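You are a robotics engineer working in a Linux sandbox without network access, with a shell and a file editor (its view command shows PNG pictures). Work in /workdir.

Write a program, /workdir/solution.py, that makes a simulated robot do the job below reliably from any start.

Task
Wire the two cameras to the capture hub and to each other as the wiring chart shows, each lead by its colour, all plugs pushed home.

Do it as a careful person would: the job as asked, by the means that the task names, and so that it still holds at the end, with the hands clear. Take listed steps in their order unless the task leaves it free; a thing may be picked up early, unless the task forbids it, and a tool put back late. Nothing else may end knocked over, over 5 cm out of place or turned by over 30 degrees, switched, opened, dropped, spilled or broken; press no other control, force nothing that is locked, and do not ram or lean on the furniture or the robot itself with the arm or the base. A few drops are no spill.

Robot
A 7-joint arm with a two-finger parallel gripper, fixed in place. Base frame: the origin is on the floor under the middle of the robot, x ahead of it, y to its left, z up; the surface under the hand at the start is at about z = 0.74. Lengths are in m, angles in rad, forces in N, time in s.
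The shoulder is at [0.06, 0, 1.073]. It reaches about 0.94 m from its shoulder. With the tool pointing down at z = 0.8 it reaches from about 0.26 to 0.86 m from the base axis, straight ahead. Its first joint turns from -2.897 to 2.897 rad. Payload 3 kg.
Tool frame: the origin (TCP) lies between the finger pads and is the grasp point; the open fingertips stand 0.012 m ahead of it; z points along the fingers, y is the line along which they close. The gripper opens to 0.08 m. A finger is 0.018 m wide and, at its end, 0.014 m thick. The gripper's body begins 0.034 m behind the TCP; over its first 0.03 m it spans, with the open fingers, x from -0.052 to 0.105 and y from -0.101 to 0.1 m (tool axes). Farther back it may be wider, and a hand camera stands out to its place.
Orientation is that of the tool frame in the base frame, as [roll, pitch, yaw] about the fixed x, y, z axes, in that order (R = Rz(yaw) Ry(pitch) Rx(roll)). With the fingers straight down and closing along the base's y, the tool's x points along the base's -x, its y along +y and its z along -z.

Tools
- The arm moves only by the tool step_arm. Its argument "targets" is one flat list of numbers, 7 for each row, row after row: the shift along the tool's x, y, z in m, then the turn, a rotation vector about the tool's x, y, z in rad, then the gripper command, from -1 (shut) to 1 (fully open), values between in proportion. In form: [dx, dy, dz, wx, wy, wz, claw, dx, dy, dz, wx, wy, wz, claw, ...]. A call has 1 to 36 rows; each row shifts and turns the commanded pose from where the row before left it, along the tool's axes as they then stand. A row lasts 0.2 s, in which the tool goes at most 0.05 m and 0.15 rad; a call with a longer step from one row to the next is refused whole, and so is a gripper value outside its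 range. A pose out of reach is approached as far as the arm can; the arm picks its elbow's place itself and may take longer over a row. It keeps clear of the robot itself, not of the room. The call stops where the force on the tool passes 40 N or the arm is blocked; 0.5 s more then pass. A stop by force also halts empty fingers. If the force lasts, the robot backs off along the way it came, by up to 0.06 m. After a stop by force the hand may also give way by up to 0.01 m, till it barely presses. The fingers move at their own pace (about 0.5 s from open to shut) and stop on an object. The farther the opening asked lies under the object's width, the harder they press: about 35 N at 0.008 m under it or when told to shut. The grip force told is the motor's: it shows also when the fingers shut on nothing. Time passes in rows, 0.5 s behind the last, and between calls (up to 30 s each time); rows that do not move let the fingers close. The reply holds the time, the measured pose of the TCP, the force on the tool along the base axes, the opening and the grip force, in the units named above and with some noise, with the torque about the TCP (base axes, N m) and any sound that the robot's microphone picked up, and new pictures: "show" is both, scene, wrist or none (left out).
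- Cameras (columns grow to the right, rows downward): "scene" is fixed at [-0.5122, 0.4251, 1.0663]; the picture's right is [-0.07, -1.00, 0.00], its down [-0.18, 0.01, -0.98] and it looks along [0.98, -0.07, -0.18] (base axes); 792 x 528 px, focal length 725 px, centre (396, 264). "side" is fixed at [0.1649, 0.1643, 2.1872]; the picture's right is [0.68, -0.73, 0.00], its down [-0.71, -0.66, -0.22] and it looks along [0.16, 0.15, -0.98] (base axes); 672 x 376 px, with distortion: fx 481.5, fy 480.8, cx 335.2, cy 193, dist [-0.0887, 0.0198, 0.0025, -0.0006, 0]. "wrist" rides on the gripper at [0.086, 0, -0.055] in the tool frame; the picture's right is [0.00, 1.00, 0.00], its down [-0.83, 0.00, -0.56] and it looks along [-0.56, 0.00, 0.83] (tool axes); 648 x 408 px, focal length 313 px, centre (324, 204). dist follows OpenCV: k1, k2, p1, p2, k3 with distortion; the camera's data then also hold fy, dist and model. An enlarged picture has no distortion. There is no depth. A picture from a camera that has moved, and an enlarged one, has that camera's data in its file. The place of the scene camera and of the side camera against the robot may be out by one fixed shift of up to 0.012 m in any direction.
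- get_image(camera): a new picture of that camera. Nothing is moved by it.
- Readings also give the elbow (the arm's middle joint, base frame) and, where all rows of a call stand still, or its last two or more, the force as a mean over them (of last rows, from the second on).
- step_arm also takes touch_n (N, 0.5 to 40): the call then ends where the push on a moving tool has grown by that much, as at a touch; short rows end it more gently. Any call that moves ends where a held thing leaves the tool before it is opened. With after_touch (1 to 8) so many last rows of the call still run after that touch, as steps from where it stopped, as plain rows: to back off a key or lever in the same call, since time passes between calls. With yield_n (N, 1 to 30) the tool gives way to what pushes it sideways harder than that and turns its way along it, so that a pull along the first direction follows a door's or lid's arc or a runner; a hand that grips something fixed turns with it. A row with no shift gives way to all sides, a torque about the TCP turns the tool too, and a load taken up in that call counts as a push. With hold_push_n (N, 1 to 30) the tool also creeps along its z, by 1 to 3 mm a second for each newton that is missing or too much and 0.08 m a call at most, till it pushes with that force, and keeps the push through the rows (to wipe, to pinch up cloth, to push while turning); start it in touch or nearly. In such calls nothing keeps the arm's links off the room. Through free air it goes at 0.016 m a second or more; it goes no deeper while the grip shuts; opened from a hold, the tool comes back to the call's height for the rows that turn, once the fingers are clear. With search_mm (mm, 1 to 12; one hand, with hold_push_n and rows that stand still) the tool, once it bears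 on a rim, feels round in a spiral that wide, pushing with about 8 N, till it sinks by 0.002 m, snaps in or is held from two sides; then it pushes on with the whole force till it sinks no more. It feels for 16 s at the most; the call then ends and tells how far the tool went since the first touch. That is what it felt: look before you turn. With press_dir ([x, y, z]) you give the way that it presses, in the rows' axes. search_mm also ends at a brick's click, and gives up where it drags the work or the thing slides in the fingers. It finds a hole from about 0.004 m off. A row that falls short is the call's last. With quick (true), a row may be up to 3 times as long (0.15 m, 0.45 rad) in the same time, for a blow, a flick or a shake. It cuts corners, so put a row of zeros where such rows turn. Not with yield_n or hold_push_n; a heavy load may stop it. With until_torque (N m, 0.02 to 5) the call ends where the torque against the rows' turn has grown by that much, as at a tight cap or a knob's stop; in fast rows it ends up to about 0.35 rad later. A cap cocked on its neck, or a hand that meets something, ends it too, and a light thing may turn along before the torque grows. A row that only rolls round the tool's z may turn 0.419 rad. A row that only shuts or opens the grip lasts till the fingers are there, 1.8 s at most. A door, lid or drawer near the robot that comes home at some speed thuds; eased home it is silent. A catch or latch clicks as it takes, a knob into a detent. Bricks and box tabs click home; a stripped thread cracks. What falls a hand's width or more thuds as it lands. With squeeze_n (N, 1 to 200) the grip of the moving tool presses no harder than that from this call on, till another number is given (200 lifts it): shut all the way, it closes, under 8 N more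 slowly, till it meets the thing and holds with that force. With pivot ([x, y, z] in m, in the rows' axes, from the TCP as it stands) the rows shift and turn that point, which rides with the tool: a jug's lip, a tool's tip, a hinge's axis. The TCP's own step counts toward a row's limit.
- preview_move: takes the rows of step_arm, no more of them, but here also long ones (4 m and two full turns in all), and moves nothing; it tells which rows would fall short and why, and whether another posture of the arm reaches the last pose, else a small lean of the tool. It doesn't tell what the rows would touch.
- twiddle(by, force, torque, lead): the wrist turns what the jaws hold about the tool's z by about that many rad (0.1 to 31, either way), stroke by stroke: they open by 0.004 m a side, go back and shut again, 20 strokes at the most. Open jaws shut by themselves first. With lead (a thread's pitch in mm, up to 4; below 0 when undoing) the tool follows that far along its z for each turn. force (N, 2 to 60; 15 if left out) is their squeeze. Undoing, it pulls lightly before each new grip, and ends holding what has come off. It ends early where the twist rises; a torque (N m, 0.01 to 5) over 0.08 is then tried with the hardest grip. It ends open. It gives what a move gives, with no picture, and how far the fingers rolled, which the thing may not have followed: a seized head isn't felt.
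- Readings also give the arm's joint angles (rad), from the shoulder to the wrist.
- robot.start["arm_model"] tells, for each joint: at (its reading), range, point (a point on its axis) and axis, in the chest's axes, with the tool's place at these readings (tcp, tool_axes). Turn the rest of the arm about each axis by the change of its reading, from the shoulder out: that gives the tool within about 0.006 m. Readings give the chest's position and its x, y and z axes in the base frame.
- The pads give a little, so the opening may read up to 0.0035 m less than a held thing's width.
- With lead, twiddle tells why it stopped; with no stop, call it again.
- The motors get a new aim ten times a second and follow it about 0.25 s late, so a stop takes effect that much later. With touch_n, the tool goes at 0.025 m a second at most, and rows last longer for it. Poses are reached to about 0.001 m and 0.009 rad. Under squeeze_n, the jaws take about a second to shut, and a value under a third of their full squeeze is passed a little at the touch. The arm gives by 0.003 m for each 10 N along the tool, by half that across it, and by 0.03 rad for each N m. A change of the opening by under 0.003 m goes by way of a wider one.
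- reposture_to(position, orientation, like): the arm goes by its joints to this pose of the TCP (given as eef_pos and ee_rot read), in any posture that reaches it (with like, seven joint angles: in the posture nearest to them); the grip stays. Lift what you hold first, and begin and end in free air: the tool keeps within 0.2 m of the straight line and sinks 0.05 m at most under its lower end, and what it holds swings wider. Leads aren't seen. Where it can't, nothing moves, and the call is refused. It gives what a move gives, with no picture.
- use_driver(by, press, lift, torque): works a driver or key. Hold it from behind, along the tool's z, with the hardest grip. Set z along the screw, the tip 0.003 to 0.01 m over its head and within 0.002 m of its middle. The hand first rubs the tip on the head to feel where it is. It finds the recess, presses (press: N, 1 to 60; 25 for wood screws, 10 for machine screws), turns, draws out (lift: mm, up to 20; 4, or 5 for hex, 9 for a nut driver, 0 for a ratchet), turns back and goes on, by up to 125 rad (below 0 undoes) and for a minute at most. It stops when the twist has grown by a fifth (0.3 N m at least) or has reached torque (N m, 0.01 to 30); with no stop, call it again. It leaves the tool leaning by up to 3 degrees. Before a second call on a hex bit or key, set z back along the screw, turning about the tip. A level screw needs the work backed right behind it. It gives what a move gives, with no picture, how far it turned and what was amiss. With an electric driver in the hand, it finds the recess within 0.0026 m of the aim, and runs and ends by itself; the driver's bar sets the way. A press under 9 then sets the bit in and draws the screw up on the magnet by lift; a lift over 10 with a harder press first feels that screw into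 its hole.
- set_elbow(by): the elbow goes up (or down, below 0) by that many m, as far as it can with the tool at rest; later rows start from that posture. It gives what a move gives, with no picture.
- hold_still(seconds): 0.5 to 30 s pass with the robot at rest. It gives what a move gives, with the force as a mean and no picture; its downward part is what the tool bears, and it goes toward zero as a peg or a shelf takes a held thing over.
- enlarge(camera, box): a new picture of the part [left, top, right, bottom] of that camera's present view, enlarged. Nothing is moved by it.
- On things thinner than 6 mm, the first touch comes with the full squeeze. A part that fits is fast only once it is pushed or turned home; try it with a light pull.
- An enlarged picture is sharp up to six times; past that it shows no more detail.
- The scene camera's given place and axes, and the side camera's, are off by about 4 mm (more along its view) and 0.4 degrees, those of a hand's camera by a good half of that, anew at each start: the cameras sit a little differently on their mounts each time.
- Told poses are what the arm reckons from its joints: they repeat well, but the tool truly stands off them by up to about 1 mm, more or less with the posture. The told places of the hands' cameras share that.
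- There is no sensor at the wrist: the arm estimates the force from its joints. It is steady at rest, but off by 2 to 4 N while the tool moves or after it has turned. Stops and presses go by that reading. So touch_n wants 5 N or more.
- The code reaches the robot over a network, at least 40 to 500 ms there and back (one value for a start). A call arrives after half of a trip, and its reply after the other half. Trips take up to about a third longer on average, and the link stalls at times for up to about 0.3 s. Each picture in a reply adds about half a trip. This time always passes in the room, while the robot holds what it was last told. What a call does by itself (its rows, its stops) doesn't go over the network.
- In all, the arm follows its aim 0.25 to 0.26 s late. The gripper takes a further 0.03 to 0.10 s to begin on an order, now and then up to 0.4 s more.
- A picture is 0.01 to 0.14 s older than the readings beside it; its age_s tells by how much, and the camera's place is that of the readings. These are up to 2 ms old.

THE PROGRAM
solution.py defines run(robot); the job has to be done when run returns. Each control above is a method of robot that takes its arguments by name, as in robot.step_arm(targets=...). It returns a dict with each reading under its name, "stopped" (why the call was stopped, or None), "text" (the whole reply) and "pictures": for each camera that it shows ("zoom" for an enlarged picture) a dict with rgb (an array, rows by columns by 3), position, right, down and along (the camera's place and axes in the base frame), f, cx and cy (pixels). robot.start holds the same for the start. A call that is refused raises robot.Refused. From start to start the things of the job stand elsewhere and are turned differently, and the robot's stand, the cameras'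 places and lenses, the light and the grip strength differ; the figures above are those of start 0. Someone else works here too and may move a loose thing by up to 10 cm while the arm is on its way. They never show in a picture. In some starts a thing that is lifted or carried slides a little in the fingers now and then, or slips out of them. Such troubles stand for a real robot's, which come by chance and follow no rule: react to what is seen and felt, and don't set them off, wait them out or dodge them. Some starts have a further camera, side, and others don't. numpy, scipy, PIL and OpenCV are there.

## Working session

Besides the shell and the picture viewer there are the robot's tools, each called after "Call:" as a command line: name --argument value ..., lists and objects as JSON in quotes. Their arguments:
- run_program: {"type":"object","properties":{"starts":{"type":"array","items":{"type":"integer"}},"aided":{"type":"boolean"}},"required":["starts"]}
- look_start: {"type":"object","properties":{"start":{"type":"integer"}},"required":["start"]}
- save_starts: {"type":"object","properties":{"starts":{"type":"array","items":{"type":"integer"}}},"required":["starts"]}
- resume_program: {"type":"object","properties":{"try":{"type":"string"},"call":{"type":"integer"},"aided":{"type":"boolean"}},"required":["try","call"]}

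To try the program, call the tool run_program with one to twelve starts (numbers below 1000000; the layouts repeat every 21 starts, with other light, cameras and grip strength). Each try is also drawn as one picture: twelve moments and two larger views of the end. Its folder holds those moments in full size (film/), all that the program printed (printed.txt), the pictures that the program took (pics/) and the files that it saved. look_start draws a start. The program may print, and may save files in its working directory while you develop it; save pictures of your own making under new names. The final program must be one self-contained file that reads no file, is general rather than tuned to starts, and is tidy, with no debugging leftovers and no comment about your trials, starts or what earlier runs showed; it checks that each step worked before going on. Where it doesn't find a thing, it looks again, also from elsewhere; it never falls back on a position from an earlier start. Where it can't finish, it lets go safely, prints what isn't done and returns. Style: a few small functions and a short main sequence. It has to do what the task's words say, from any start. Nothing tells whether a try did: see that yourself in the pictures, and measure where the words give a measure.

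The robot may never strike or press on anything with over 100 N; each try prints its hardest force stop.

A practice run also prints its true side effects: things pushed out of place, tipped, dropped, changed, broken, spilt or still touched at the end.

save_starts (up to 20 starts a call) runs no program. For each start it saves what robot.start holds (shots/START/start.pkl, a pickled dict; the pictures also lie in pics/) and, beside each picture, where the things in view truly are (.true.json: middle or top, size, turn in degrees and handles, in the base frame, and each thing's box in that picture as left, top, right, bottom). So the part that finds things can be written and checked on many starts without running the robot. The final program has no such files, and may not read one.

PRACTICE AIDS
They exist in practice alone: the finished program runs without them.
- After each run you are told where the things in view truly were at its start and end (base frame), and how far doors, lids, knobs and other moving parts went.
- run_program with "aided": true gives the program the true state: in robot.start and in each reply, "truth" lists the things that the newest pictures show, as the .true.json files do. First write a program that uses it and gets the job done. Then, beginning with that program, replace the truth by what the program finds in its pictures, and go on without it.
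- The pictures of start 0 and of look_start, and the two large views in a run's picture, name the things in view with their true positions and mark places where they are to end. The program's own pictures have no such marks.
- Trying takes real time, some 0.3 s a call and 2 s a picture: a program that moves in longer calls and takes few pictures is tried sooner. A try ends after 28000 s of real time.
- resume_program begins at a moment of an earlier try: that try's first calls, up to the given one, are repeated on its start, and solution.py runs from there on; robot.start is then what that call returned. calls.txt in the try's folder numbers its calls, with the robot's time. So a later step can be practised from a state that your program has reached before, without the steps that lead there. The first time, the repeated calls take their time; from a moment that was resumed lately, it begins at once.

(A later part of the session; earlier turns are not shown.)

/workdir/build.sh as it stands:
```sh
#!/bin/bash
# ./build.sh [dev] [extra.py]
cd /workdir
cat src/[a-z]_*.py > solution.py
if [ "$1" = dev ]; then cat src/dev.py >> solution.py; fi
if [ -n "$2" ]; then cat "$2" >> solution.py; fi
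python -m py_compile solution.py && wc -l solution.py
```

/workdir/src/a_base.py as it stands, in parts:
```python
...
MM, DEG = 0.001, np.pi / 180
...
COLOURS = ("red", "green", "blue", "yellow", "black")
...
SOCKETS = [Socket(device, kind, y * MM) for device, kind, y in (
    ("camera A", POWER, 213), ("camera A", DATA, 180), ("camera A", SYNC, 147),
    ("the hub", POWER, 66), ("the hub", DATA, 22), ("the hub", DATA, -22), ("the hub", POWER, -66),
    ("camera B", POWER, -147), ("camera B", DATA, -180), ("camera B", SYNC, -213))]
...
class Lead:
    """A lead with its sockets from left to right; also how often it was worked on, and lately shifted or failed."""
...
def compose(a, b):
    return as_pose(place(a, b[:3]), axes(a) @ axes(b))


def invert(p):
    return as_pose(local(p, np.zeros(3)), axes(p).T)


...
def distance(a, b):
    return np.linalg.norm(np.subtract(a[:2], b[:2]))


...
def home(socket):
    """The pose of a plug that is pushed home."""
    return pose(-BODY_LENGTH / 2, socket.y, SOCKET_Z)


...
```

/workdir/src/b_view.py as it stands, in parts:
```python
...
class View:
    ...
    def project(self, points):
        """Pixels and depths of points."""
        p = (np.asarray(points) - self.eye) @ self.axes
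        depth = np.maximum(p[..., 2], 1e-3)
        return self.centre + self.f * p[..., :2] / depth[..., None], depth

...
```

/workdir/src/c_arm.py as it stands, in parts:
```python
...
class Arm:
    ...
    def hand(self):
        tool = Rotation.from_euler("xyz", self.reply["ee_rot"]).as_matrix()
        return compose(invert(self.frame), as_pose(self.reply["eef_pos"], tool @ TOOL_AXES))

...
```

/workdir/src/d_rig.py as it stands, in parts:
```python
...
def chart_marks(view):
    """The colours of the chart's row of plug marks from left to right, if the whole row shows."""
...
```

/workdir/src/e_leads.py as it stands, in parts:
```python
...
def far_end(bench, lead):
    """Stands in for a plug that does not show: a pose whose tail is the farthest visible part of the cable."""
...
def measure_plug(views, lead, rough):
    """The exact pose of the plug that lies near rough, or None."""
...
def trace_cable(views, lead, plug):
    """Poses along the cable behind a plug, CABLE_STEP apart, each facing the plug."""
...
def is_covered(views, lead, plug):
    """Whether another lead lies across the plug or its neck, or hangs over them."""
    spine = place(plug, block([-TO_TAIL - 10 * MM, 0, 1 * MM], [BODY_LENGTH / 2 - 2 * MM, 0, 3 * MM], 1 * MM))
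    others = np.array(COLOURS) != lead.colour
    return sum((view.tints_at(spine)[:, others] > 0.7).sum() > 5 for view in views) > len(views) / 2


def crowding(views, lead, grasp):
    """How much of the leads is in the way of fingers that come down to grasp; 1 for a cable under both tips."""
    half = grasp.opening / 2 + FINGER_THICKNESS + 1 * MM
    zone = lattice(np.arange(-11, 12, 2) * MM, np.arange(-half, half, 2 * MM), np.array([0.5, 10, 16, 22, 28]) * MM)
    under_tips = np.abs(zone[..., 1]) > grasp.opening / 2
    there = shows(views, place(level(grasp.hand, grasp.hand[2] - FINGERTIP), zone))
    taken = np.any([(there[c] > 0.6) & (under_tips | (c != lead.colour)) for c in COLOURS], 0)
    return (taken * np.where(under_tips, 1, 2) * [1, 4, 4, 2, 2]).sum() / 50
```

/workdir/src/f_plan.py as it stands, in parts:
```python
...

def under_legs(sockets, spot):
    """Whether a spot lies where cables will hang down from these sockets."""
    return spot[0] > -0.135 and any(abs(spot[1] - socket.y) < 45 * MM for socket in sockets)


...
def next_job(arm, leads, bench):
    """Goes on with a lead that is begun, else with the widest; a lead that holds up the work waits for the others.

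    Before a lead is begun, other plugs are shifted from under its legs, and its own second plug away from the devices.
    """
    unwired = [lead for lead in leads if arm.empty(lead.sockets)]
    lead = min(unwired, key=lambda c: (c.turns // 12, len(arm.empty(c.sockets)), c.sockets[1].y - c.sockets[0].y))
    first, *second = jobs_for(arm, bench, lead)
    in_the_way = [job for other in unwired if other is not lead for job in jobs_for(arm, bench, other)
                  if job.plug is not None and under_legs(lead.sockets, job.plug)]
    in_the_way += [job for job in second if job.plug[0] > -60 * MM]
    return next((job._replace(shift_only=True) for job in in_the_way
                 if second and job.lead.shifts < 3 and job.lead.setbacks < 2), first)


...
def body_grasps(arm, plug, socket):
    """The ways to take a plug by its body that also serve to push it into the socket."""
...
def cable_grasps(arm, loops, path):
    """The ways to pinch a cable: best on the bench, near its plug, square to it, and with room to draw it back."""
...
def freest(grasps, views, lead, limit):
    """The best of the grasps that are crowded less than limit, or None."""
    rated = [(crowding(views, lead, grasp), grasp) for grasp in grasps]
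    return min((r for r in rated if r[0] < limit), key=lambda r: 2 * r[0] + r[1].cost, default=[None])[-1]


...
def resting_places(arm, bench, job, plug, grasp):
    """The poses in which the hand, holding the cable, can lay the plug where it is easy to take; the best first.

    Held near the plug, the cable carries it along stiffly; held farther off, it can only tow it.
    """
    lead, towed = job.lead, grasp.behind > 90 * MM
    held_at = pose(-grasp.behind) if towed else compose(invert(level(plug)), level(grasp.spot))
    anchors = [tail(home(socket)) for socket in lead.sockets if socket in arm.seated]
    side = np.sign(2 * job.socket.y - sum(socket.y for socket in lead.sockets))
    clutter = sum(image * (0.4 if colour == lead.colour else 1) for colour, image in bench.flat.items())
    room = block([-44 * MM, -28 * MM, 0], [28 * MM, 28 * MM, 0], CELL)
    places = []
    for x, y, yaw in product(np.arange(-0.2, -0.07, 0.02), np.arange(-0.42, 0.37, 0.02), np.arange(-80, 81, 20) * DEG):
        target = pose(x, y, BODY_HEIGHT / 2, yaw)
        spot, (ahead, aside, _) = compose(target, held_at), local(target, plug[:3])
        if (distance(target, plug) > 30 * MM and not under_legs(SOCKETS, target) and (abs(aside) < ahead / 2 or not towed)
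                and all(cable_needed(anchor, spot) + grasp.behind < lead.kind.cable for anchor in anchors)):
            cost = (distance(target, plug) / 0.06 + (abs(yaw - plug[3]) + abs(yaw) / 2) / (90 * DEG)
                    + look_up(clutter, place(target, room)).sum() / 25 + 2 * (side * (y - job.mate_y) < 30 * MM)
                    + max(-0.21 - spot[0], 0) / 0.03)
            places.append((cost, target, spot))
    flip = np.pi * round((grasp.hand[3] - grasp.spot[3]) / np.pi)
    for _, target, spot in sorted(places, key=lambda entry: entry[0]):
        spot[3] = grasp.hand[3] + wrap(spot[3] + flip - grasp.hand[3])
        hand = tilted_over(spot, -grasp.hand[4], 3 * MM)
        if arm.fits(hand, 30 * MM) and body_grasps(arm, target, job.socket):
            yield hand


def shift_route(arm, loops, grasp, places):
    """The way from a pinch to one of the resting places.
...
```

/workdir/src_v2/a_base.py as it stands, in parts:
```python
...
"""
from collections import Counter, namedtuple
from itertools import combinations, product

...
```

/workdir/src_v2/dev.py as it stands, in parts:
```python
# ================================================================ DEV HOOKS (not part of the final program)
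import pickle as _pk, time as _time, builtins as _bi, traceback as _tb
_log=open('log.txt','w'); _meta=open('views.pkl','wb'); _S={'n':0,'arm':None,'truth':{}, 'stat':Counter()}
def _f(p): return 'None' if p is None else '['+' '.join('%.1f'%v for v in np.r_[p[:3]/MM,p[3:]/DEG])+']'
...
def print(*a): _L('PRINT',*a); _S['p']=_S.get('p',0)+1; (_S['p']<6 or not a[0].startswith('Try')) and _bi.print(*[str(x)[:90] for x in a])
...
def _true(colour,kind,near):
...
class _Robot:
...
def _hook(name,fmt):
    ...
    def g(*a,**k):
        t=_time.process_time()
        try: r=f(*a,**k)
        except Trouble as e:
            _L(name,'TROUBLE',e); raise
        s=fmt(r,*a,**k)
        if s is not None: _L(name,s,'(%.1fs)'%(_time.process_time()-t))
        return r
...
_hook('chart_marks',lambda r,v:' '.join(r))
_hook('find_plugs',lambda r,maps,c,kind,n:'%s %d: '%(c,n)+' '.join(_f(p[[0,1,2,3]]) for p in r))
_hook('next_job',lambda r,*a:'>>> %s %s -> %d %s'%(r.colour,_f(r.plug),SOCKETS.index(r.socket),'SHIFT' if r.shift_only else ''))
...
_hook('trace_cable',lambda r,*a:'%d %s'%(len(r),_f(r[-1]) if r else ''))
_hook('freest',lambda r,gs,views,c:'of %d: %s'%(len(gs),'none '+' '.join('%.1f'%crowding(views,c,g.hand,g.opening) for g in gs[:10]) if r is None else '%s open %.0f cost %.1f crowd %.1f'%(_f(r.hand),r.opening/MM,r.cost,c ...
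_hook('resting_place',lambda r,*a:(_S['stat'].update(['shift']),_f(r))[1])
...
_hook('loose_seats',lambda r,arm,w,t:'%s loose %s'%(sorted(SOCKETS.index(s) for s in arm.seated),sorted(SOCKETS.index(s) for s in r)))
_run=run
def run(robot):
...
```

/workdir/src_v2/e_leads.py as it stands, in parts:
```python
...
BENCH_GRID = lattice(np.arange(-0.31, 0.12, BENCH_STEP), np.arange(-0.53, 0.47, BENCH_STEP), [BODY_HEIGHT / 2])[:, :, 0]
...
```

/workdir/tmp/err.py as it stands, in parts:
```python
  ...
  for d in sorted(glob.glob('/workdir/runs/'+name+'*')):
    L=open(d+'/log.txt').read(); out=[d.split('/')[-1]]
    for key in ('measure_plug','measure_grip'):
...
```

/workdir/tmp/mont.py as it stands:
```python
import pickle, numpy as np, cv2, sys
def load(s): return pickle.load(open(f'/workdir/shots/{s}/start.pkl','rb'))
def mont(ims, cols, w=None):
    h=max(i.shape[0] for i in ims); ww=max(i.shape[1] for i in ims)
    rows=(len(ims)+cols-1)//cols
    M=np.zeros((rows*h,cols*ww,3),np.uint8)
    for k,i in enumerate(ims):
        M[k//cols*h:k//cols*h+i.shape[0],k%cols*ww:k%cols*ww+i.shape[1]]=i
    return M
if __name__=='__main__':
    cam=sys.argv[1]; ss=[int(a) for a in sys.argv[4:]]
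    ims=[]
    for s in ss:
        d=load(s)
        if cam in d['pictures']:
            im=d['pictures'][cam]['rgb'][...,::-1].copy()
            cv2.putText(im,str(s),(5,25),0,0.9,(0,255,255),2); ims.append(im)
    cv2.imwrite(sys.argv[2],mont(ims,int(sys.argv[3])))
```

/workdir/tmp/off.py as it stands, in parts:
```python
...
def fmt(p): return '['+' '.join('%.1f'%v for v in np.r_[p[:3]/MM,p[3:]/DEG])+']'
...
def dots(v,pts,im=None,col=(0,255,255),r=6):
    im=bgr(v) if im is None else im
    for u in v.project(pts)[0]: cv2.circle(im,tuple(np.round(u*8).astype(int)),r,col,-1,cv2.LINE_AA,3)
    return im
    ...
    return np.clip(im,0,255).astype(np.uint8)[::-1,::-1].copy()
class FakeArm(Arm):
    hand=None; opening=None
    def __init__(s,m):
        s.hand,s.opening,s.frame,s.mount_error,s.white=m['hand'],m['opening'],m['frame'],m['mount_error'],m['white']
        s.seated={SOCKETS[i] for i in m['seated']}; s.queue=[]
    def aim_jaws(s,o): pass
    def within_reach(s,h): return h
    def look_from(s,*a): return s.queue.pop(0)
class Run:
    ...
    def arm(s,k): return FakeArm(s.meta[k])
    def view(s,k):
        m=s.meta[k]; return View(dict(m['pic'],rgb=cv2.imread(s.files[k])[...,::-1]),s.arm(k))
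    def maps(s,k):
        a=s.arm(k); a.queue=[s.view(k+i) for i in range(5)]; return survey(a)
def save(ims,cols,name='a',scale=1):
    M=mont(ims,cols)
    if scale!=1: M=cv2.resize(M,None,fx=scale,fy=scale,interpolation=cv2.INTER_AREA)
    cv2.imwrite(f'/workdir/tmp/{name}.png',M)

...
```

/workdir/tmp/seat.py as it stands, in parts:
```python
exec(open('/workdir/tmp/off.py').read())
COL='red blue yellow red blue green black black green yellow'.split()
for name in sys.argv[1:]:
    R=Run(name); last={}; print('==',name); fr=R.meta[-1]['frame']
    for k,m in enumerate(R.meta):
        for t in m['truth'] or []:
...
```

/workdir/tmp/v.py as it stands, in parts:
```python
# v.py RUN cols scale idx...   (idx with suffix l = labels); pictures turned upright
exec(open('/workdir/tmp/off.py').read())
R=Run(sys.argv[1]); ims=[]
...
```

```bash
cd /workdir; python - <<'E'
p='/workdir/src/dev.py'; s=open(p).read()
a=s.index("_hook('find_plugs'"); b=s.index("_run=run")
s=s[:a]+'''_hook('find_plugs',lambda r,bench,lead,n:'%s %d: '%(lead.colour,n)+' '.join(_f(p[[0,1,2,3]]) for p in r))
_hook('far_end',lambda r,*a:_f(r))
_hook('next_job',lambda r,*a:'>>> %s %s -> %d %s'%(r.lead.colour,_f(None if r.plug is None else r.plug[:4]),SOCKETS.index(r.socket),'SHIFT' if r.shift_only else ''))
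_hook('measure_plug',lambda r,v,lead,rough:'%s q %.2f %s'%(_f(r),_S['q'],'' if r is None else _true(lead.colour,lead.kind,r)))
_hook('is_covered',lambda r,*a:'COVERED' if r else None)
_hook('trace_cable',lambda r,*a:'%d %s'%(len(r),_f(r[-1][:4])))
_hook('freest',lambda r,gs,views,lead,lim:'of %d: %s'%(len(gs),'none '+' '.join('%.1f'%crowding(views,lead,g) for g in gs[:6]) if r is None else '%s open %.0f behind %.0f cost %.1f crowd %.1f'%(_f(r.hand[:5]),r.opening/MM,r.behind/MM,r.cost,crowding(views,lead,r))))
_hook('shift_route',lambda r,*a:(_S['stat'].update(['shift']),'n%d z%.0f %s'%(len(r),r[-3][2]/MM,_f(r[-1][:5])))[1])
_hook('close_on',lambda r,arm,hand,*a:'off %s w %.1f'%(_f((arm.hand-hand)[:3]),arm.opening/MM))
_hook('press_again',lambda r,arm,s,p:(_S['stat'].update(['again']),str(SOCKETS.index(s)))[1])
_hook('fit',lambda r,parts,views,colour,guess,slack,*a:(_S.update(q0=r[1],q=0) if abs(slack[2]-0.7*MM)<1e-9 else None))
_hook('measure_grip',lambda r,arm,job,grip:'%s was %s q %.2f/%.2f w %.1f %s'%(_f(r[:5]),_f(grip[:5]),_S['q0'],_S['q'],arm.opening/MM,_true(job.lead.colour,job.socket.kind,compose(arm.hand,r))))
_hook('push_home',lambda r,arm,s,grip:(_S['stat'].update(['push_'+str(r)]),'%s off %s'%(r,_f((arm.hand-compose(home(s),invert(grip)))[:5])))[1])
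_hook('loose_seats',lambda r,arm,t:'%s loose %s'%(sorted(SOCKETS.index(s) for s in arm.seated),sorted(SOCKETS.index(s) for s in r)))
'''+s[b:]
s=s.replace("import pickle as _pk,","from collections import Counter\nimport pickle as _pk,")
open(p,'w').write(s)
p='/workdir/tmp/off.py'; s=open(p).read()
s=s.replace("s.seated={SOCKETS[i] for i in m['seated']}","s.seated={SOCKETS[i]:COL[i] for i in m['seated']}")
s=s.replace("class FakeArm","COL='red blue yellow red blue green black black green yellow'.split()\ndef leads(): return {c:Lead(c,[s for s,k in zip(SOCKETS,COL) if k==c],SOCKETS[COL.index(c)].kind) for c in COLOURS}\ndef parse(t): v=np.array(t.split(),float); return np.r_[v[:3]*MM,v[3:]*DEG,np.zeros(6-len(v))]\nclass FakeArm")
open(p,'w').write(s)
E
./build.sh dev
cat > tmp/t5.py <<'E'
exec(open('/workdir/tmp/off.py').read())
import re,time
ims=[]
for name in sys.argv[1:]:
    R=Run(name); L=leads(); lines=open(R.dir+'/log.txt').read().split('\n'); print('==',name)
    for i,l in enumerate(lines):
        m=re.search(r'v(\d+) chart_marks',l)
        if m: print('chart',chart_marks(R.view(int(m[1])-1))==COL)
        m=re.search(r'>>> (\w+) \[(.*?)\] -> (\d)',l)
        if m: lead=L[m[1]]; rough=parse(m[2]); sock=SOCKETS[int(m[3])]
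        m=re.search(r'v(\d+) measure_plug \[',l)
        if m:
            k=int(m[1]); views=[R.view(j) for j in range(k-3,k)]; arm=R.arm(k-1)
            plug=measure_plug(views,lead,rough); cov=is_covered(views,lead,plug); old='COVERED' in lines[i+1]
            gs=body_grasps(arm,plug,sock); cr=min([crowding(views,lead,g) for g in gs],default=99)
            t=time.time(); path=trace_cable(views,lead,plug); g=freest(cable_grasps(arm,np.zeros(BENCH_GRID.shape[:2]),path),views,lead,2); t=time.time()-t
            print(k,lead.colour,'cov',int(cov),'old',int(old),'crowd %.1f'%cr,'trace',len(path),g and '%.0f %.1f %.1f'%(g.behind/MM,g.cost,crowding(views,lead,g)),'%.1fs'%t)
            if cov or old or 2<cr<99:
                v=views[0]; im=dots(v,np.array([p[:3] for p in path]),col=(255,255,255),r=8); u=v.project(plug[:3])[0].astype(int)
                im=cv2.copyMakeBorder(im,130,130,130,130,0)[u[1]:u[1]+200,u[0]+30:u[0]+230][::-1,::-1].copy()
                cv2.putText(im,'%s:%d %s c%d %.1f'%(name[-1],k,lead.colour[:3],cov,cr),(2,14),0,0.5,(255,255,0),1); ims.append(im)
save(ims,6)
E
python tmp/t5.py 010_start0 010_start3 010_start5 010_start8 | paste - - - | cut -c1-220
```

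```text
1098 solution.py
== 010_start0	chart True	12 yellow cov 0 old 0 crowd 0.0 trace 21 40 0.5 0.0 0.2s
18 green cov 0 old 0 crowd 0.0 trace 21 40 0.5 0.0 0.2s	25 green cov 0 old 0 crowd 0.3 trace 26 40 0.6 0.0 0.4s	32 black cov 0 old 0 crowd 0.0 trace 25 40 0.6 0.0 0.3s
38 black cov 0 old 0 crowd 1.2 trace 40 40 0.5 0.0 0.5s	45 black cov 0 old 0 crowd 0.0 trace 23 40 0.6 0.0 0.4s	52 yellow cov 0 old 0 crowd 0.6 trace 20 70 1.3 0.1 0.3s
58 blue cov 0 old 0 crowd 0.0 trace 20 40 0.7 0.9 0.2s	64 blue cov 0 old 0 crowd 0.0 trace 20 40 0.6 0.0 0.3s	71 blue cov 0 old 0 crowd 0.8 trace 34 40 0.5 0.1 0.4s
78 yellow cov 0 old 0 crowd 99.0 trace 26 40 1.1 0.0 0.3s	84 yellow cov 0 old 0 crowd 0.0 trace 18 40 1.0 0.0 0.2s	90 red cov 0 old 0 crowd 0.0 trace 21 40 0.5 0.0 0.3s
96 red cov 0 old 0 crowd 0.0 trace 20 40 0.5 0.0 0.2s	103 red cov 0 old 0 crowd 0.3 trace 40 40 0.8 0.0 0.6s	110 yellow cov 0 old 1 crowd 0.0 trace 16 40 0.6 0.0 0.2s
116 yellow cov 0 old 0 crowd 0.0 trace 14 40 0.5 0.0 0.1s	122 yellow cov 0 old 0 crowd 0.0 trace 14 40 0.5 0.0 0.2s	128 yellow cov 0 old 0 crowd 0.0 trace 14 40 0.6 0.0 0.2s
134 yellow cov 0 old 0 crowd 0.0 trace 14 40 0.6 0.0 0.2s	140 yellow cov 0 old 0 crowd 0.0 trace 14 40 0.5 0.0 0.2s	146 yellow cov 0 old 0 crowd 0.0 trace 14 40 0.5 0.0 0.2s
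152 yellow cov 0 old 0 crowd 0.0 trace 14 40 0.5 0.0 0.2s	158 yellow cov 0 old 0 crowd 0.0 trace 14 40 0.5 0.0 0.2s	164 yellow cov 0 old 0 crowd 0.0 trace 14 40 0.5 0.0 0.2s
170 yellow cov 0 old 0 crowd 0.0 trace 14 40 0.5 0.0 0.2s	176 yellow cov 0 old 0 crowd 0.0 trace 14 40 0.5 0.0 0.2s	182 yellow cov 0 old 0 crowd 0.0 trace 14 40 0.5 0.0 0.2s
188 yellow cov 0 old 0 crowd 0.0 trace 14 40 0.5 0.0 0.2s	194 yellow cov 0 old 0 crowd 0.0 trace 14 40 0.5 0.0 0.3s	203 yellow cov 0 old 0 crowd 0.0 trace 16 40 0.5 0.0 0.2s
210 yellow cov 0 old 0 crowd 0.1 trace 33 40 0.6 0.0 0.5s	== 010_start3	chart True
12 blue cov 0 old 0 crowd 0.0 trace 19 40 0.5 0.0 0.2s	18 yellow cov 0 old 0 crowd 0.0 trace 19 40 0.5 0.0 0.2s	24 red cov 0 old 0 crowd 0.1 trace 22 60 1.0 0.3 0.3s
31 red cov 0 old 0 crowd 1.0 trace 40 40 0.5 0.0 0.6s	38 blue cov 0 old 0 crowd 0.0 trace 20 40 0.5 0.0 0.2s	44 blue cov 0 old 0 crowd 0.0 trace 19 40 0.6 0.0 0.2s
51 blue cov 0 old 0 crowd 1.6 trace 28 50 0.8 0.0 0.4s	58 yellow cov 0 old 0 crowd 0.0 trace 20 40 0.5 0.0 0.2s	64 green cov 0 old 0 crowd 0.0 trace 20 40 0.5 0.0 0.2s
70 green cov 0 old 0 crowd 0.0 trace 20 40 0.5 0.0 0.2s	77 green cov 0 old 0 crowd 0.0 trace 32 40 0.7 0.0 0.5s	84 black cov 0 old 0 crowd 0.0 trace 19 40 0.5 0.0 0.2s
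91 yellow cov 1 old 0 crowd 0.0 trace 15 60 1.1 0.0 0.2s	148 yellow cov 0 old 0 crowd 0.0 trace 15 40 0.6 0.0 0.1s	155 yellow cov 0 old 0 crowd 0.1 trace 24 40 0.5 0.0 0.4s
== 010_start5	chart True	12 yellow cov 0 old 0 crowd 0.0 trace 20 40 0.5 0.0 0.2s
18 green cov 0 old 0 crowd 0.0 trace 27 40 0.6 0.0 0.3s	25 green cov 0 old 0 crowd 0.3 trace 29 40 0.5 0.0 0.4s	32 black cov 0 old 0 crowd 0.0 trace 26 40 0.5 0.0 0.3s
38 black cov 0 old 0 crowd 0.0 trace 24 40 0.5 0.0 0.3s	45 blue cov 0 old 0 crowd 0.0 trace 19 40 0.5 0.0 0.2s	51 yellow cov 0 old 0 crowd 0.0 trace 20 40 0.5 0.0 0.2s
57 red cov 1 old 0 crowd 0.0 trace 24 100 2.2 0.0 0.3s	64 red cov 0 old 1 crowd 12.5 trace 33 80 1.9 1.4 0.4s	70 red cov 0 old 1 crowd 36.9 trace 40 220 6.8 1.9 0.6s
76 red cov 0 old 1 crowd 33.5 trace 20 None 0.3s	82 red cov 0 old 1 crowd 33.4 trace 40 50 1.0 1.8 0.5s	88 red cov 0 old 1 crowd 32.0 trace 20 None 0.3s
94 red cov 0 old 1 crowd 34.2 trace 40 120 2.6 1.8 0.6s	100 red cov 0 old 1 crowd 31.2 trace 20 120 2.6 1.6 0.3s	106 red cov 0 old 1 crowd 31.5 trace 40 50 1.0 1.7 0.6s
112 red cov 0 old 1 crowd 23.5 trace 20 None 0.3s	118 red cov 0 old 1 crowd 20.0 trace 40 90 1.8 0.4 0.5s	124 red cov 0 old 0 crowd 1.3 trace 30 110 2.5 0.1 0.4s
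131 blue cov 0 old 0 crowd 0.0 trace 40 40 0.6 0.0 0.4s	138 blue cov 1 old 1 crowd 7.4 trace 29 70 1.3 0.5 0.3s	147 blue cov 1 old 0 crowd 8.5 trace 26 40 0.7 0.2 0.3s
153 blue cov 1 old 1 crowd 6.8 trace 27 40 0.7 0.0 0.2s	159 blue cov 0 old 0 crowd 0.6 trace 30 40 0.6 0.2 0.3s	166 red cov 1 old 0 crowd 99.0 trace 40 60 1.2 0.0 0.3s
172 red cov 1 old 1 crowd 1.9 trace 19 70 1.4 0.1 0.1s	178 red cov 0 old 0 crowd 0.0 trace 20 40 0.6 0.0 0.1s	185 red cov 0 old 0 crowd 0.3 trace 40 40 0.5 0.0 0.3s
192 yellow cov 1 old 1 crowd 7.8 trace 14 40 0.5 0.0 0.1s	198 yellow cov 0 old 0 crowd 0.0 trace 9 40 0.5 0.0 0.1s	205 yellow cov 0 old 0 crowd 0.5 trace 22 40 0.5 0.0 0.2s
215 black cov 0 old 0 crowd 0.3 trace 38 40 0.5 0.0 0.5s	== 010_start8	chart True
12 yellow cov 0 old 0 crowd 0.1 trace 20 40 0.5 0.0 0.2s	18 blue cov 0 old 0 crowd 0.0 trace 20 40 0.5 0.0 0.1s	25 blue cov 0 old 0 crowd 0.8 trace 21 40 0.5 0.2 0.2s
32 red cov 0 old 0 crowd 0.0 trace 20 50 0.9 0.0 0.1s	38 red cov 0 old 0 crowd 0.0 trace 20 40 0.5 0.2 0.1s	45 red cov 0 old 0 crowd 1.4 trace 40 40 0.5 0.6 0.5s
52 yellow cov 0 old 0 crowd 0.0 trace 20 40 0.5 0.4 0.2s	58 green cov 0 old 0 crowd 0.0 trace 21 40 0.5 0.0 0.2s	64 green cov 0 old 0 crowd 0.0 trace 25 40 0.5 0.1 0.2s
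71 green cov 0 old 0 crowd 0.2 trace 22 40 0.5 0.0 0.3s	78 black cov 0 old 0 crowd 0.0 trace 23 40 0.5 0.0 0.2s	84 black cov 0 old 0 crowd 0.0 trace 22 40 0.5 0.0 0.2s
91 yellow cov 1 old 0 crowd 0.4 trace 17 50 0.8 0.1 0.1s	100 black cov 1 old 1 crowd 1.7 trace 28 150 3.4 0.1 0.3s	106 yellow cov 0 old 0 crowd 99.0 trace 25 40 0.8 0.0 0.2s
112 black cov 0 old 0 crowd 3.8 trace 40 120 2.5 0.0 0.3s	119 yellow cov 0 old 0 crowd 0.0 trace 24 40 0.5 0.0 0.2s	126 yellow cov 0 old 0 crowd 0.2 trace 28 40 0.5 0.0 0.3s
```

View /workdir/tmp/a.png

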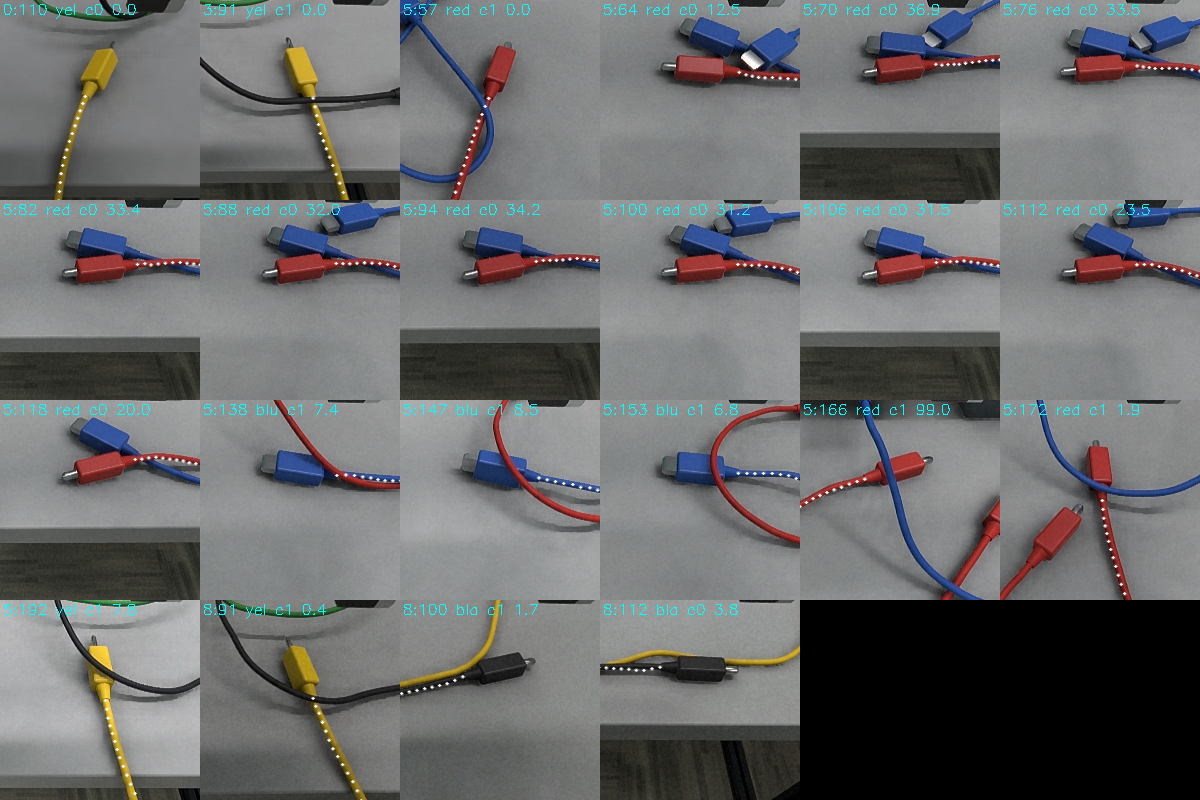

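```bash
cd /workdir; sed -i 's/np.where(under_tips, 1, 2) \* \[1, 4, 4, 2, 2\]/np.where(under_tips, 1, 4) * [1, 4, 4, 2, 2]/' src/e_leads.py
cat > tmp/t6.py <<'E'
exec(open('/workdir/tmp/off.py').read())
import time
# planner dry run on survey-only data (survey views stand in for close views)
for s in range(21,33):
    R=Run('011_start%d'%s); n=len(R.meta); b=R.maps(n-6); arm=R.arm(n-2); L=leads(); views=[R.view(k) for k in range(n-6,n-1)]
    job=next_job(arm,list(L.values()),b); t=time.time()
    loops=np.zeros(BENCH_GRID.shape[:2]); plug=measure_plug(views,job.lead,job.plug); plug=job.plug if plug is None else plug
    path=trace_cable(views,job.lead,plug); g=freest(cable_grasps(arm,loops,path),views,job.lead,2)
    r=shift_route(arm,loops,g,list(islice(resting_places(arm,b,job,plug,g),8)))
    print(s,job.lead.colour,fmt(plug[:4]),job.shift_only,len(path),fmt(g.hand[:5]),'->',len(r),fmt(r[-1][:5]),'%.1fs'%(time.time()-t),fmt(far_end(b,L['black'])[:4]))
E
python tmp/t6.py; ./build.sh dev
```

```text
21 blue [-47.5 174.5 6.1 -0.0] True 40 [-87.5 174.6 13.5 0.0 -0.0] -> 6 [-180.0 60.0 15.0 0.0 -0.0] 1.7s [-106.9 -524.8 3.0 -108.4]
22 green [-56.9 -196.8 7.6 25.8] True 40 [-93.0 -213.9 13.5 15.0 -0.0] -> 6 [-177.6 -153.4 15.0 14.3 -0.0] 1.5s [-217.8 -430.0 3.0 -111.2]
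23 blue [-24.9 127.5 7.3 3.3] True 40 [-64.8 124.8 13.5 0.0 -0.0] -> 6 [-180.0 79.7 15.0 2.1 -0.0] 1.5s [-61.2 -453.5 3.0 -93.1]
24 green [-17.1 -171.9 8.4 4.8] True 40 [-66.9 -176.1 13.5 0.0 -0.0] -> 6 [-190.0 -80.0 15.0 0.0 -0.0] 1.7s [-252.9 -506.1 3.0 -132.8]
25 green [-95.3 -189.6 7.1 -7.1] True 40 [-135.0 -185.3 13.5 0.0 -0.0] -> 6 [-179.9 -220.6 15.0 5.7 -0.0] 1.8s [46.5 -447.0 3.0 -63.4]
26 yellow [-115.2 -135.7 5.8 -4.6] False 40 [-155.0 -132.5 13.5 0.0 -0.0] -> 6 [-180.0 -100.0 15.0 0.0 -0.0] 1.7s [-32.4 -466.5 3.0 -76.2]
27 green [-91.4 -241.0 6.1 -21.0] True 40 [-128.7 -226.6 13.5 -15.0 -0.0] -> 6 [-197.5 -246.3 15.0 -20.0 -0.0] 1.5s [-7.6 -410.5 3.0 -73.0]
28 green [-75.4 -215.0 6.5 8.5] True 40 [-114.7 -222.1 13.5 15.0 -0.0] -> 6 [-119.9 -261.2 15.0 2.1 -0.0] 1.4s [50.9 -463.0 3.0 -61.8]
29 green [-40.8 -193.7 4.1 22.9] True 40 [-77.1 -210.4 13.5 15.0 -0.0] -> 6 [-117.1 -274.8 15.0 18.6 -0.0] 1.6s [-38.1 -489.1 3.0 -66.0]
30 blue [-15.6 188.7 6.7 32.2] True 40 [-51.9 166.7 15.1 15.0 -12.0] -> 6 [-179.9 85.5 16.6 20.0 -12.0] 1.5s [-84.2 -536.0 3.0 -95.6]
31 green [-111.6 -232.4 5.7 1.9] True 40 [-151.5 -233.7 13.5 0.0 -0.0] -> 6 [-160.0 -280.0 15.0 0.0 -0.0] 1.3s [-75.4 -443.2 3.0 -93.9]
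32 green [-121.4 -179.8 7.8 20.4] True 40 [-158.9 -193.8 13.5 15.0 -0.0] -> 6 [-177.6 -153.7 15.0 20.0 -0.0] 1.2s [-115.9 -399.8 3.0 -123.7]
1098 solution.py
```

```bash
cd /workdir; python - <<'E'
p='/workdir/src/f_plan.py'; s=open(p).read()
s=s.replace('''def under_legs(sockets, spot):
    """Whether a spot lies where cables will hang down from these sockets."""
    return spot[0] > -0.135 and any(abs(spot[1] - socket.y) < 45 * MM for socket in sockets)
''','''def under_legs(sockets, spot, margin):
    """Whether a spot lies within margin of where cables will hang down from these sockets."""
    return spot[0] > -90 * MM - margin and any(abs(spot[1] - socket.y) < margin for socket in sockets)
''')
s=s.replace("under_legs(lead.sockets, job.plug)","under_legs(lead.sockets, job.plug, 20 * MM)")
s=s.replace('''        if (distance(target, plug) > 30 * MM and not under_legs(SOCKETS, target) and (abs(aside) < ahead / 2 or not towed)
''','''        if (distance(target, plug) > 30 * MM and not under_legs(SOCKETS, target, 45 * MM)
                and (abs(aside) < ahead / 2 or not towed)
''')
open(p,'w').write(s)
E
./build.sh dev
```

```text
1099 solution.py
```

Call:
run_program --starts '[0,3,5,10]' --aided true

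```text
start 0: the program ran to its end; ended at 1161 s after 597 calls; force stops 0; side effects: none; picture: runs/012_start0/film.png
truly, at the start (base frame, m): red lead middle [0.238, 0.6, 0.743]; red plug middle [0.223, 0.702, 0.746], turned -18.0 degrees; red plug middle [0.311, 0.674, 0.746], turned -18.0 degrees; blue lead middle [0.212, 0.508, 0.744]; blue plug middle [0.238, 0.613, 0.746], turned -44.0 degrees; blue plug middle [0.319, 0.538, 0.746], turned -46.0 degrees; yellow lead middle [0.309, 0.4, 0.743]; yellow plug middle [0.306, 0.579, 0.746], turned -50.0 degrees; yellow plug middle [0.486, 0.37, 0.746], turned -49.0 degrees; green lead middle [0.456, 0.157, 0.743]; green plug middle [0.512, 0.251, 0.746], turned -61.0 degrees; green plug middle [0.565, 0.155, 0.746], turned -61.0 degrees; black lead middle [0.74, 0.068, 0.743]; black plug middle [0.707, 0.166, 0.746], turned -8.0 degrees; black plug middle [0.798, 0.153, 0.746], turned -8.0 degrees
truly, at the end (base frame, m): red lead middle [0.307, 0.475, 0.776]; red plug middle [0.316, 0.589, 0.79], turned -45.0 degrees; red plug middle [0.42, 0.485, 0.791], turned -45.0 degrees; blue lead middle [0.333, 0.445, 0.772]; blue plug middle [0.339, 0.565, 0.79], turned -43.0 degrees; blue plug middle [0.451, 0.454, 0.79], turned -46.0 degrees; yellow lead middle [0.419, 0.358, 0.767]; yellow plug middle [0.364, 0.543, 0.79], turned -44.0 degrees; yellow plug middle [0.618, 0.289, 0.79], turned -45.0 degrees; green lead middle [0.478, 0.304, 0.767]; green plug middle [0.482, 0.422, 0.79], turned -45.0 degrees; green plug middle [0.594, 0.31, 0.79], turned -45.0 degrees; black lead middle [0.477, 0.3, 0.772]; black plug middle [0.512, 0.392, 0.789], turned -49.0 degrees; black plug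 middle [0.57, 0.334, 0.79], turned -45.0 degrees; wiring chart middle [0.598, 0.685, 0.873], turned -43.0 degrees
All ten plugs are home.
{'shift': 10, 'push_True': 11, 'again': 3}

start 3: the program ran to its end; ended at 1892 s after 1447 calls; force stops 0; side effects: none; picture: runs/012_start3/film.png
truly, at the start (base frame, m): red lead middle [0.148, 0.631, 0.742]; red plug middle [0.12, 0.73, 0.746], turned -10.0 degrees; red plug middle [0.21, 0.714, 0.746], turned -10.0 degrees; blue lead middle [0.287, 0.67, 0.743]; blue plug middle [0.307, 0.778, 0.746], turned -40.0 degrees; blue plug middle [0.391, 0.707, 0.746], turned -40.0 degrees; yellow lead middle [0.39, 0.457, 0.743]; yellow plug middle [0.389, 0.637, 0.746], turned -50.0 degrees; yellow plug middle [0.567, 0.426, 0.746], turned -50.0 degrees; green lead middle [0.635, 0.348, 0.743]; green plug middle [0.656, 0.455, 0.746], turned -41.0 degrees; green plug middle [0.739, 0.383, 0.746], turned -41.0 degrees; black lead middle [0.715, 0.127, 0.743]; black plug middle [0.682, 0.224, 0.746], turned -8.0 degrees; black plug middle [0.773, 0.212, 0.746], turned -8.0 degrees
truly, at the end (base frame, m): red lead middle [0.378, 0.615, 0.777]; red plug middle [0.387, 0.73, 0.79], turned -45.0 degrees; red plug middle [0.49, 0.626, 0.79], turned -45.0 degrees; blue lead middle [0.403, 0.586, 0.775]; blue plug middle [0.41, 0.706, 0.79], turned -43.0 degrees; blue plug middle [0.521, 0.595, 0.79], turned -46.0 degrees; yellow lead middle [0.505, 0.494, 0.759]; yellow plug middle [0.435, 0.685, 0.79], turned -44.0 degrees; yellow plug middle [0.689, 0.43, 0.79], turned -44.0 degrees; green lead middle [0.578, 0.418, 0.762]; green plug middle [0.616, 0.373, 0.749], turned 164.0 degrees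; green plug middle [0.665, 0.451, 0.79], turned -43.0 degrees; black lead middle [0.548, 0.44, 0.775]; black plug middle [0.584, 0.533, 0.79], turned -45.0 degrees; black plug middle [0.641, 0.476, 0.79], turned -45.0 degrees; wiring chart middle [0.757, 0.731, 0.873], turned -47.0 degrees
Trying again: the fingers do not hold the green cable.
Trying again: there is no place to lay the plug.
Trying again: there is no place to lay the plug.
Trying again: there is no place to lay the plug.
Trying again: there is no place to lay the plug.
Not wired: a data socket of the hub.
{'push_True': 9, 'shift': 8}

start 5: the program ran to its end; ended at 548 s after 335 calls; force stops 0; side effects: none; picture: runs/012_start5/film.png
truly, at the start (base frame, m): red lead middle [0.111, 0.62, 0.743]; red plug middle [0.127, 0.722, 0.746], turned -35.0 degrees; red plug middle [0.202, 0.669, 0.746], turned -35.0 degrees; blue lead middle [0.212, 0.68, 0.743]; blue plug middle [0.232, 0.788, 0.746], turned -41.0 degrees; blue plug middle [0.315, 0.716, 0.746], turned -40.0 degrees; yellow lead middle [0.316, 0.445, 0.743]; yellow plug middle [0.315, 0.624, 0.746], turned -50.0 degrees; yellow plug middle [0.493, 0.414, 0.746], turned -50.0 degrees; green lead middle [0.522, 0.231, 0.743]; green plug middle [0.508, 0.339, 0.746], turned -23.0 degrees; green plug middle [0.61, 0.297, 0.746], turned -22.0 degrees; black lead middle [0.655, 0.256, 0.743]; black plug middle [0.724, 0.335, 0.746], turned -71.0 degrees; black plug middle [0.754, 0.248, 0.746], turned -71.0 degrees
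truly, at the end (base frame, m): red lead middle [0.308, 0.616, 0.774]; red plug middle [0.316, 0.73, 0.79], turned -45.0 degrees; red plug middle [0.42, 0.626, 0.79], turned -45.0 degrees; blue lead middle [0.335, 0.589, 0.765]; blue plug middle [0.339, 0.706, 0.79], turned -43.0 degrees; blue plug middle [0.45, 0.595, 0.79], turned -45.0 degrees; yellow lead middle [0.43, 0.493, 0.76]; yellow plug middle [0.364, 0.685, 0.79], turned -44.0 degrees; yellow plug middle [0.619, 0.43, 0.79], turned -44.0 degrees; green lead middle [0.475, 0.445, 0.773]; green plug middle [0.482, 0.564, 0.79], turned -45.0 degrees; green plug middle [0.594, 0.452, 0.79], turned -44.0 degrees; black lead middle [0.482, 0.437, 0.776]; black plug middle [0.513, 0.533, 0.79], turned -45.0 degrees; black plug middle [0.57, 0.476, 0.791], turned -45.0 degrees; wiring chart middle [0.66, 0.742, 0.873], turned -47.0 degrees
All ten plugs are home.
{'push_True': 10, 'shift': 2}

start 10: the program ran to its end; ended at 758 s after 427 calls; force stops 0; side effects: none; picture: runs/012_start10/film.png
truly, at the start (base frame, m): red lead middle [0.084, 0.601, 0.74]; red plug middle [0.061, 0.701, 0.746], turned -13.0 degrees; red plug middle [0.15, 0.68, 0.746], turned -13.0 degrees; blue lead middle [0.229, 0.615, 0.744]; blue plug middle [0.277, 0.714, 0.746], turned -55.0 degrees; blue plug middle [0.338, 0.623, 0.746], turned -57.0 degrees; yellow lead middle [0.333, 0.511, 0.743]; yellow plug middle [0.314, 0.692, 0.746], turned -44.0 degrees; yellow plug middle [0.511, 0.498, 0.746], turned -44.0 degrees; green lead middle [0.422, 0.349, 0.743]; green plug middle [0.446, 0.455, 0.746], turned -43.0 degrees; green plug middle [0.527, 0.381, 0.746], turned -43.0 degrees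; black lead middle [0.665, 0.316, 0.743]; black plug middle [0.668, 0.419, 0.746], turned -28.0 degrees; black plug middle [0.749, 0.376, 0.746], turned -28.0 degrees
truly, at the end (base frame, m): red lead middle [0.272, 0.651, 0.778]; red plug middle [0.28, 0.766, 0.791], turned -45.0 degrees; red plug middle [0.384, 0.662, 0.79], turned -45.0 degrees; blue lead middle [0.298, 0.62, 0.775]; blue plug middle [0.304, 0.741, 0.79], turned -42.0 degrees; blue plug middle [0.415, 0.63, 0.791], turned -46.0 degrees; yellow lead middle [0.397, 0.528, 0.758]; yellow plug middle [0.329, 0.72, 0.79], turned -44.0 degrees; yellow plug middle [0.583, 0.466, 0.79], turned -44.0 degrees; green lead middle [0.439, 0.481, 0.773]; green plug middle [0.447, 0.599, 0.79], turned -45.0 degrees; green plug middle [0.558, 0.487, 0.79], turned -44.0 degrees; black lead middle [0.441, 0.476, 0.776]; black plug middle [0.478, 0.568, 0.791], turned -45.0 degrees; black plug middle [0.535, 0.511, 0.79], turned -45.0 degrees; wiring chart middle [0.614, 0.835, 0.873], turned -43.0 degrees
All ten plugs are home.
{'shift': 6, 'push_True': 10}
```

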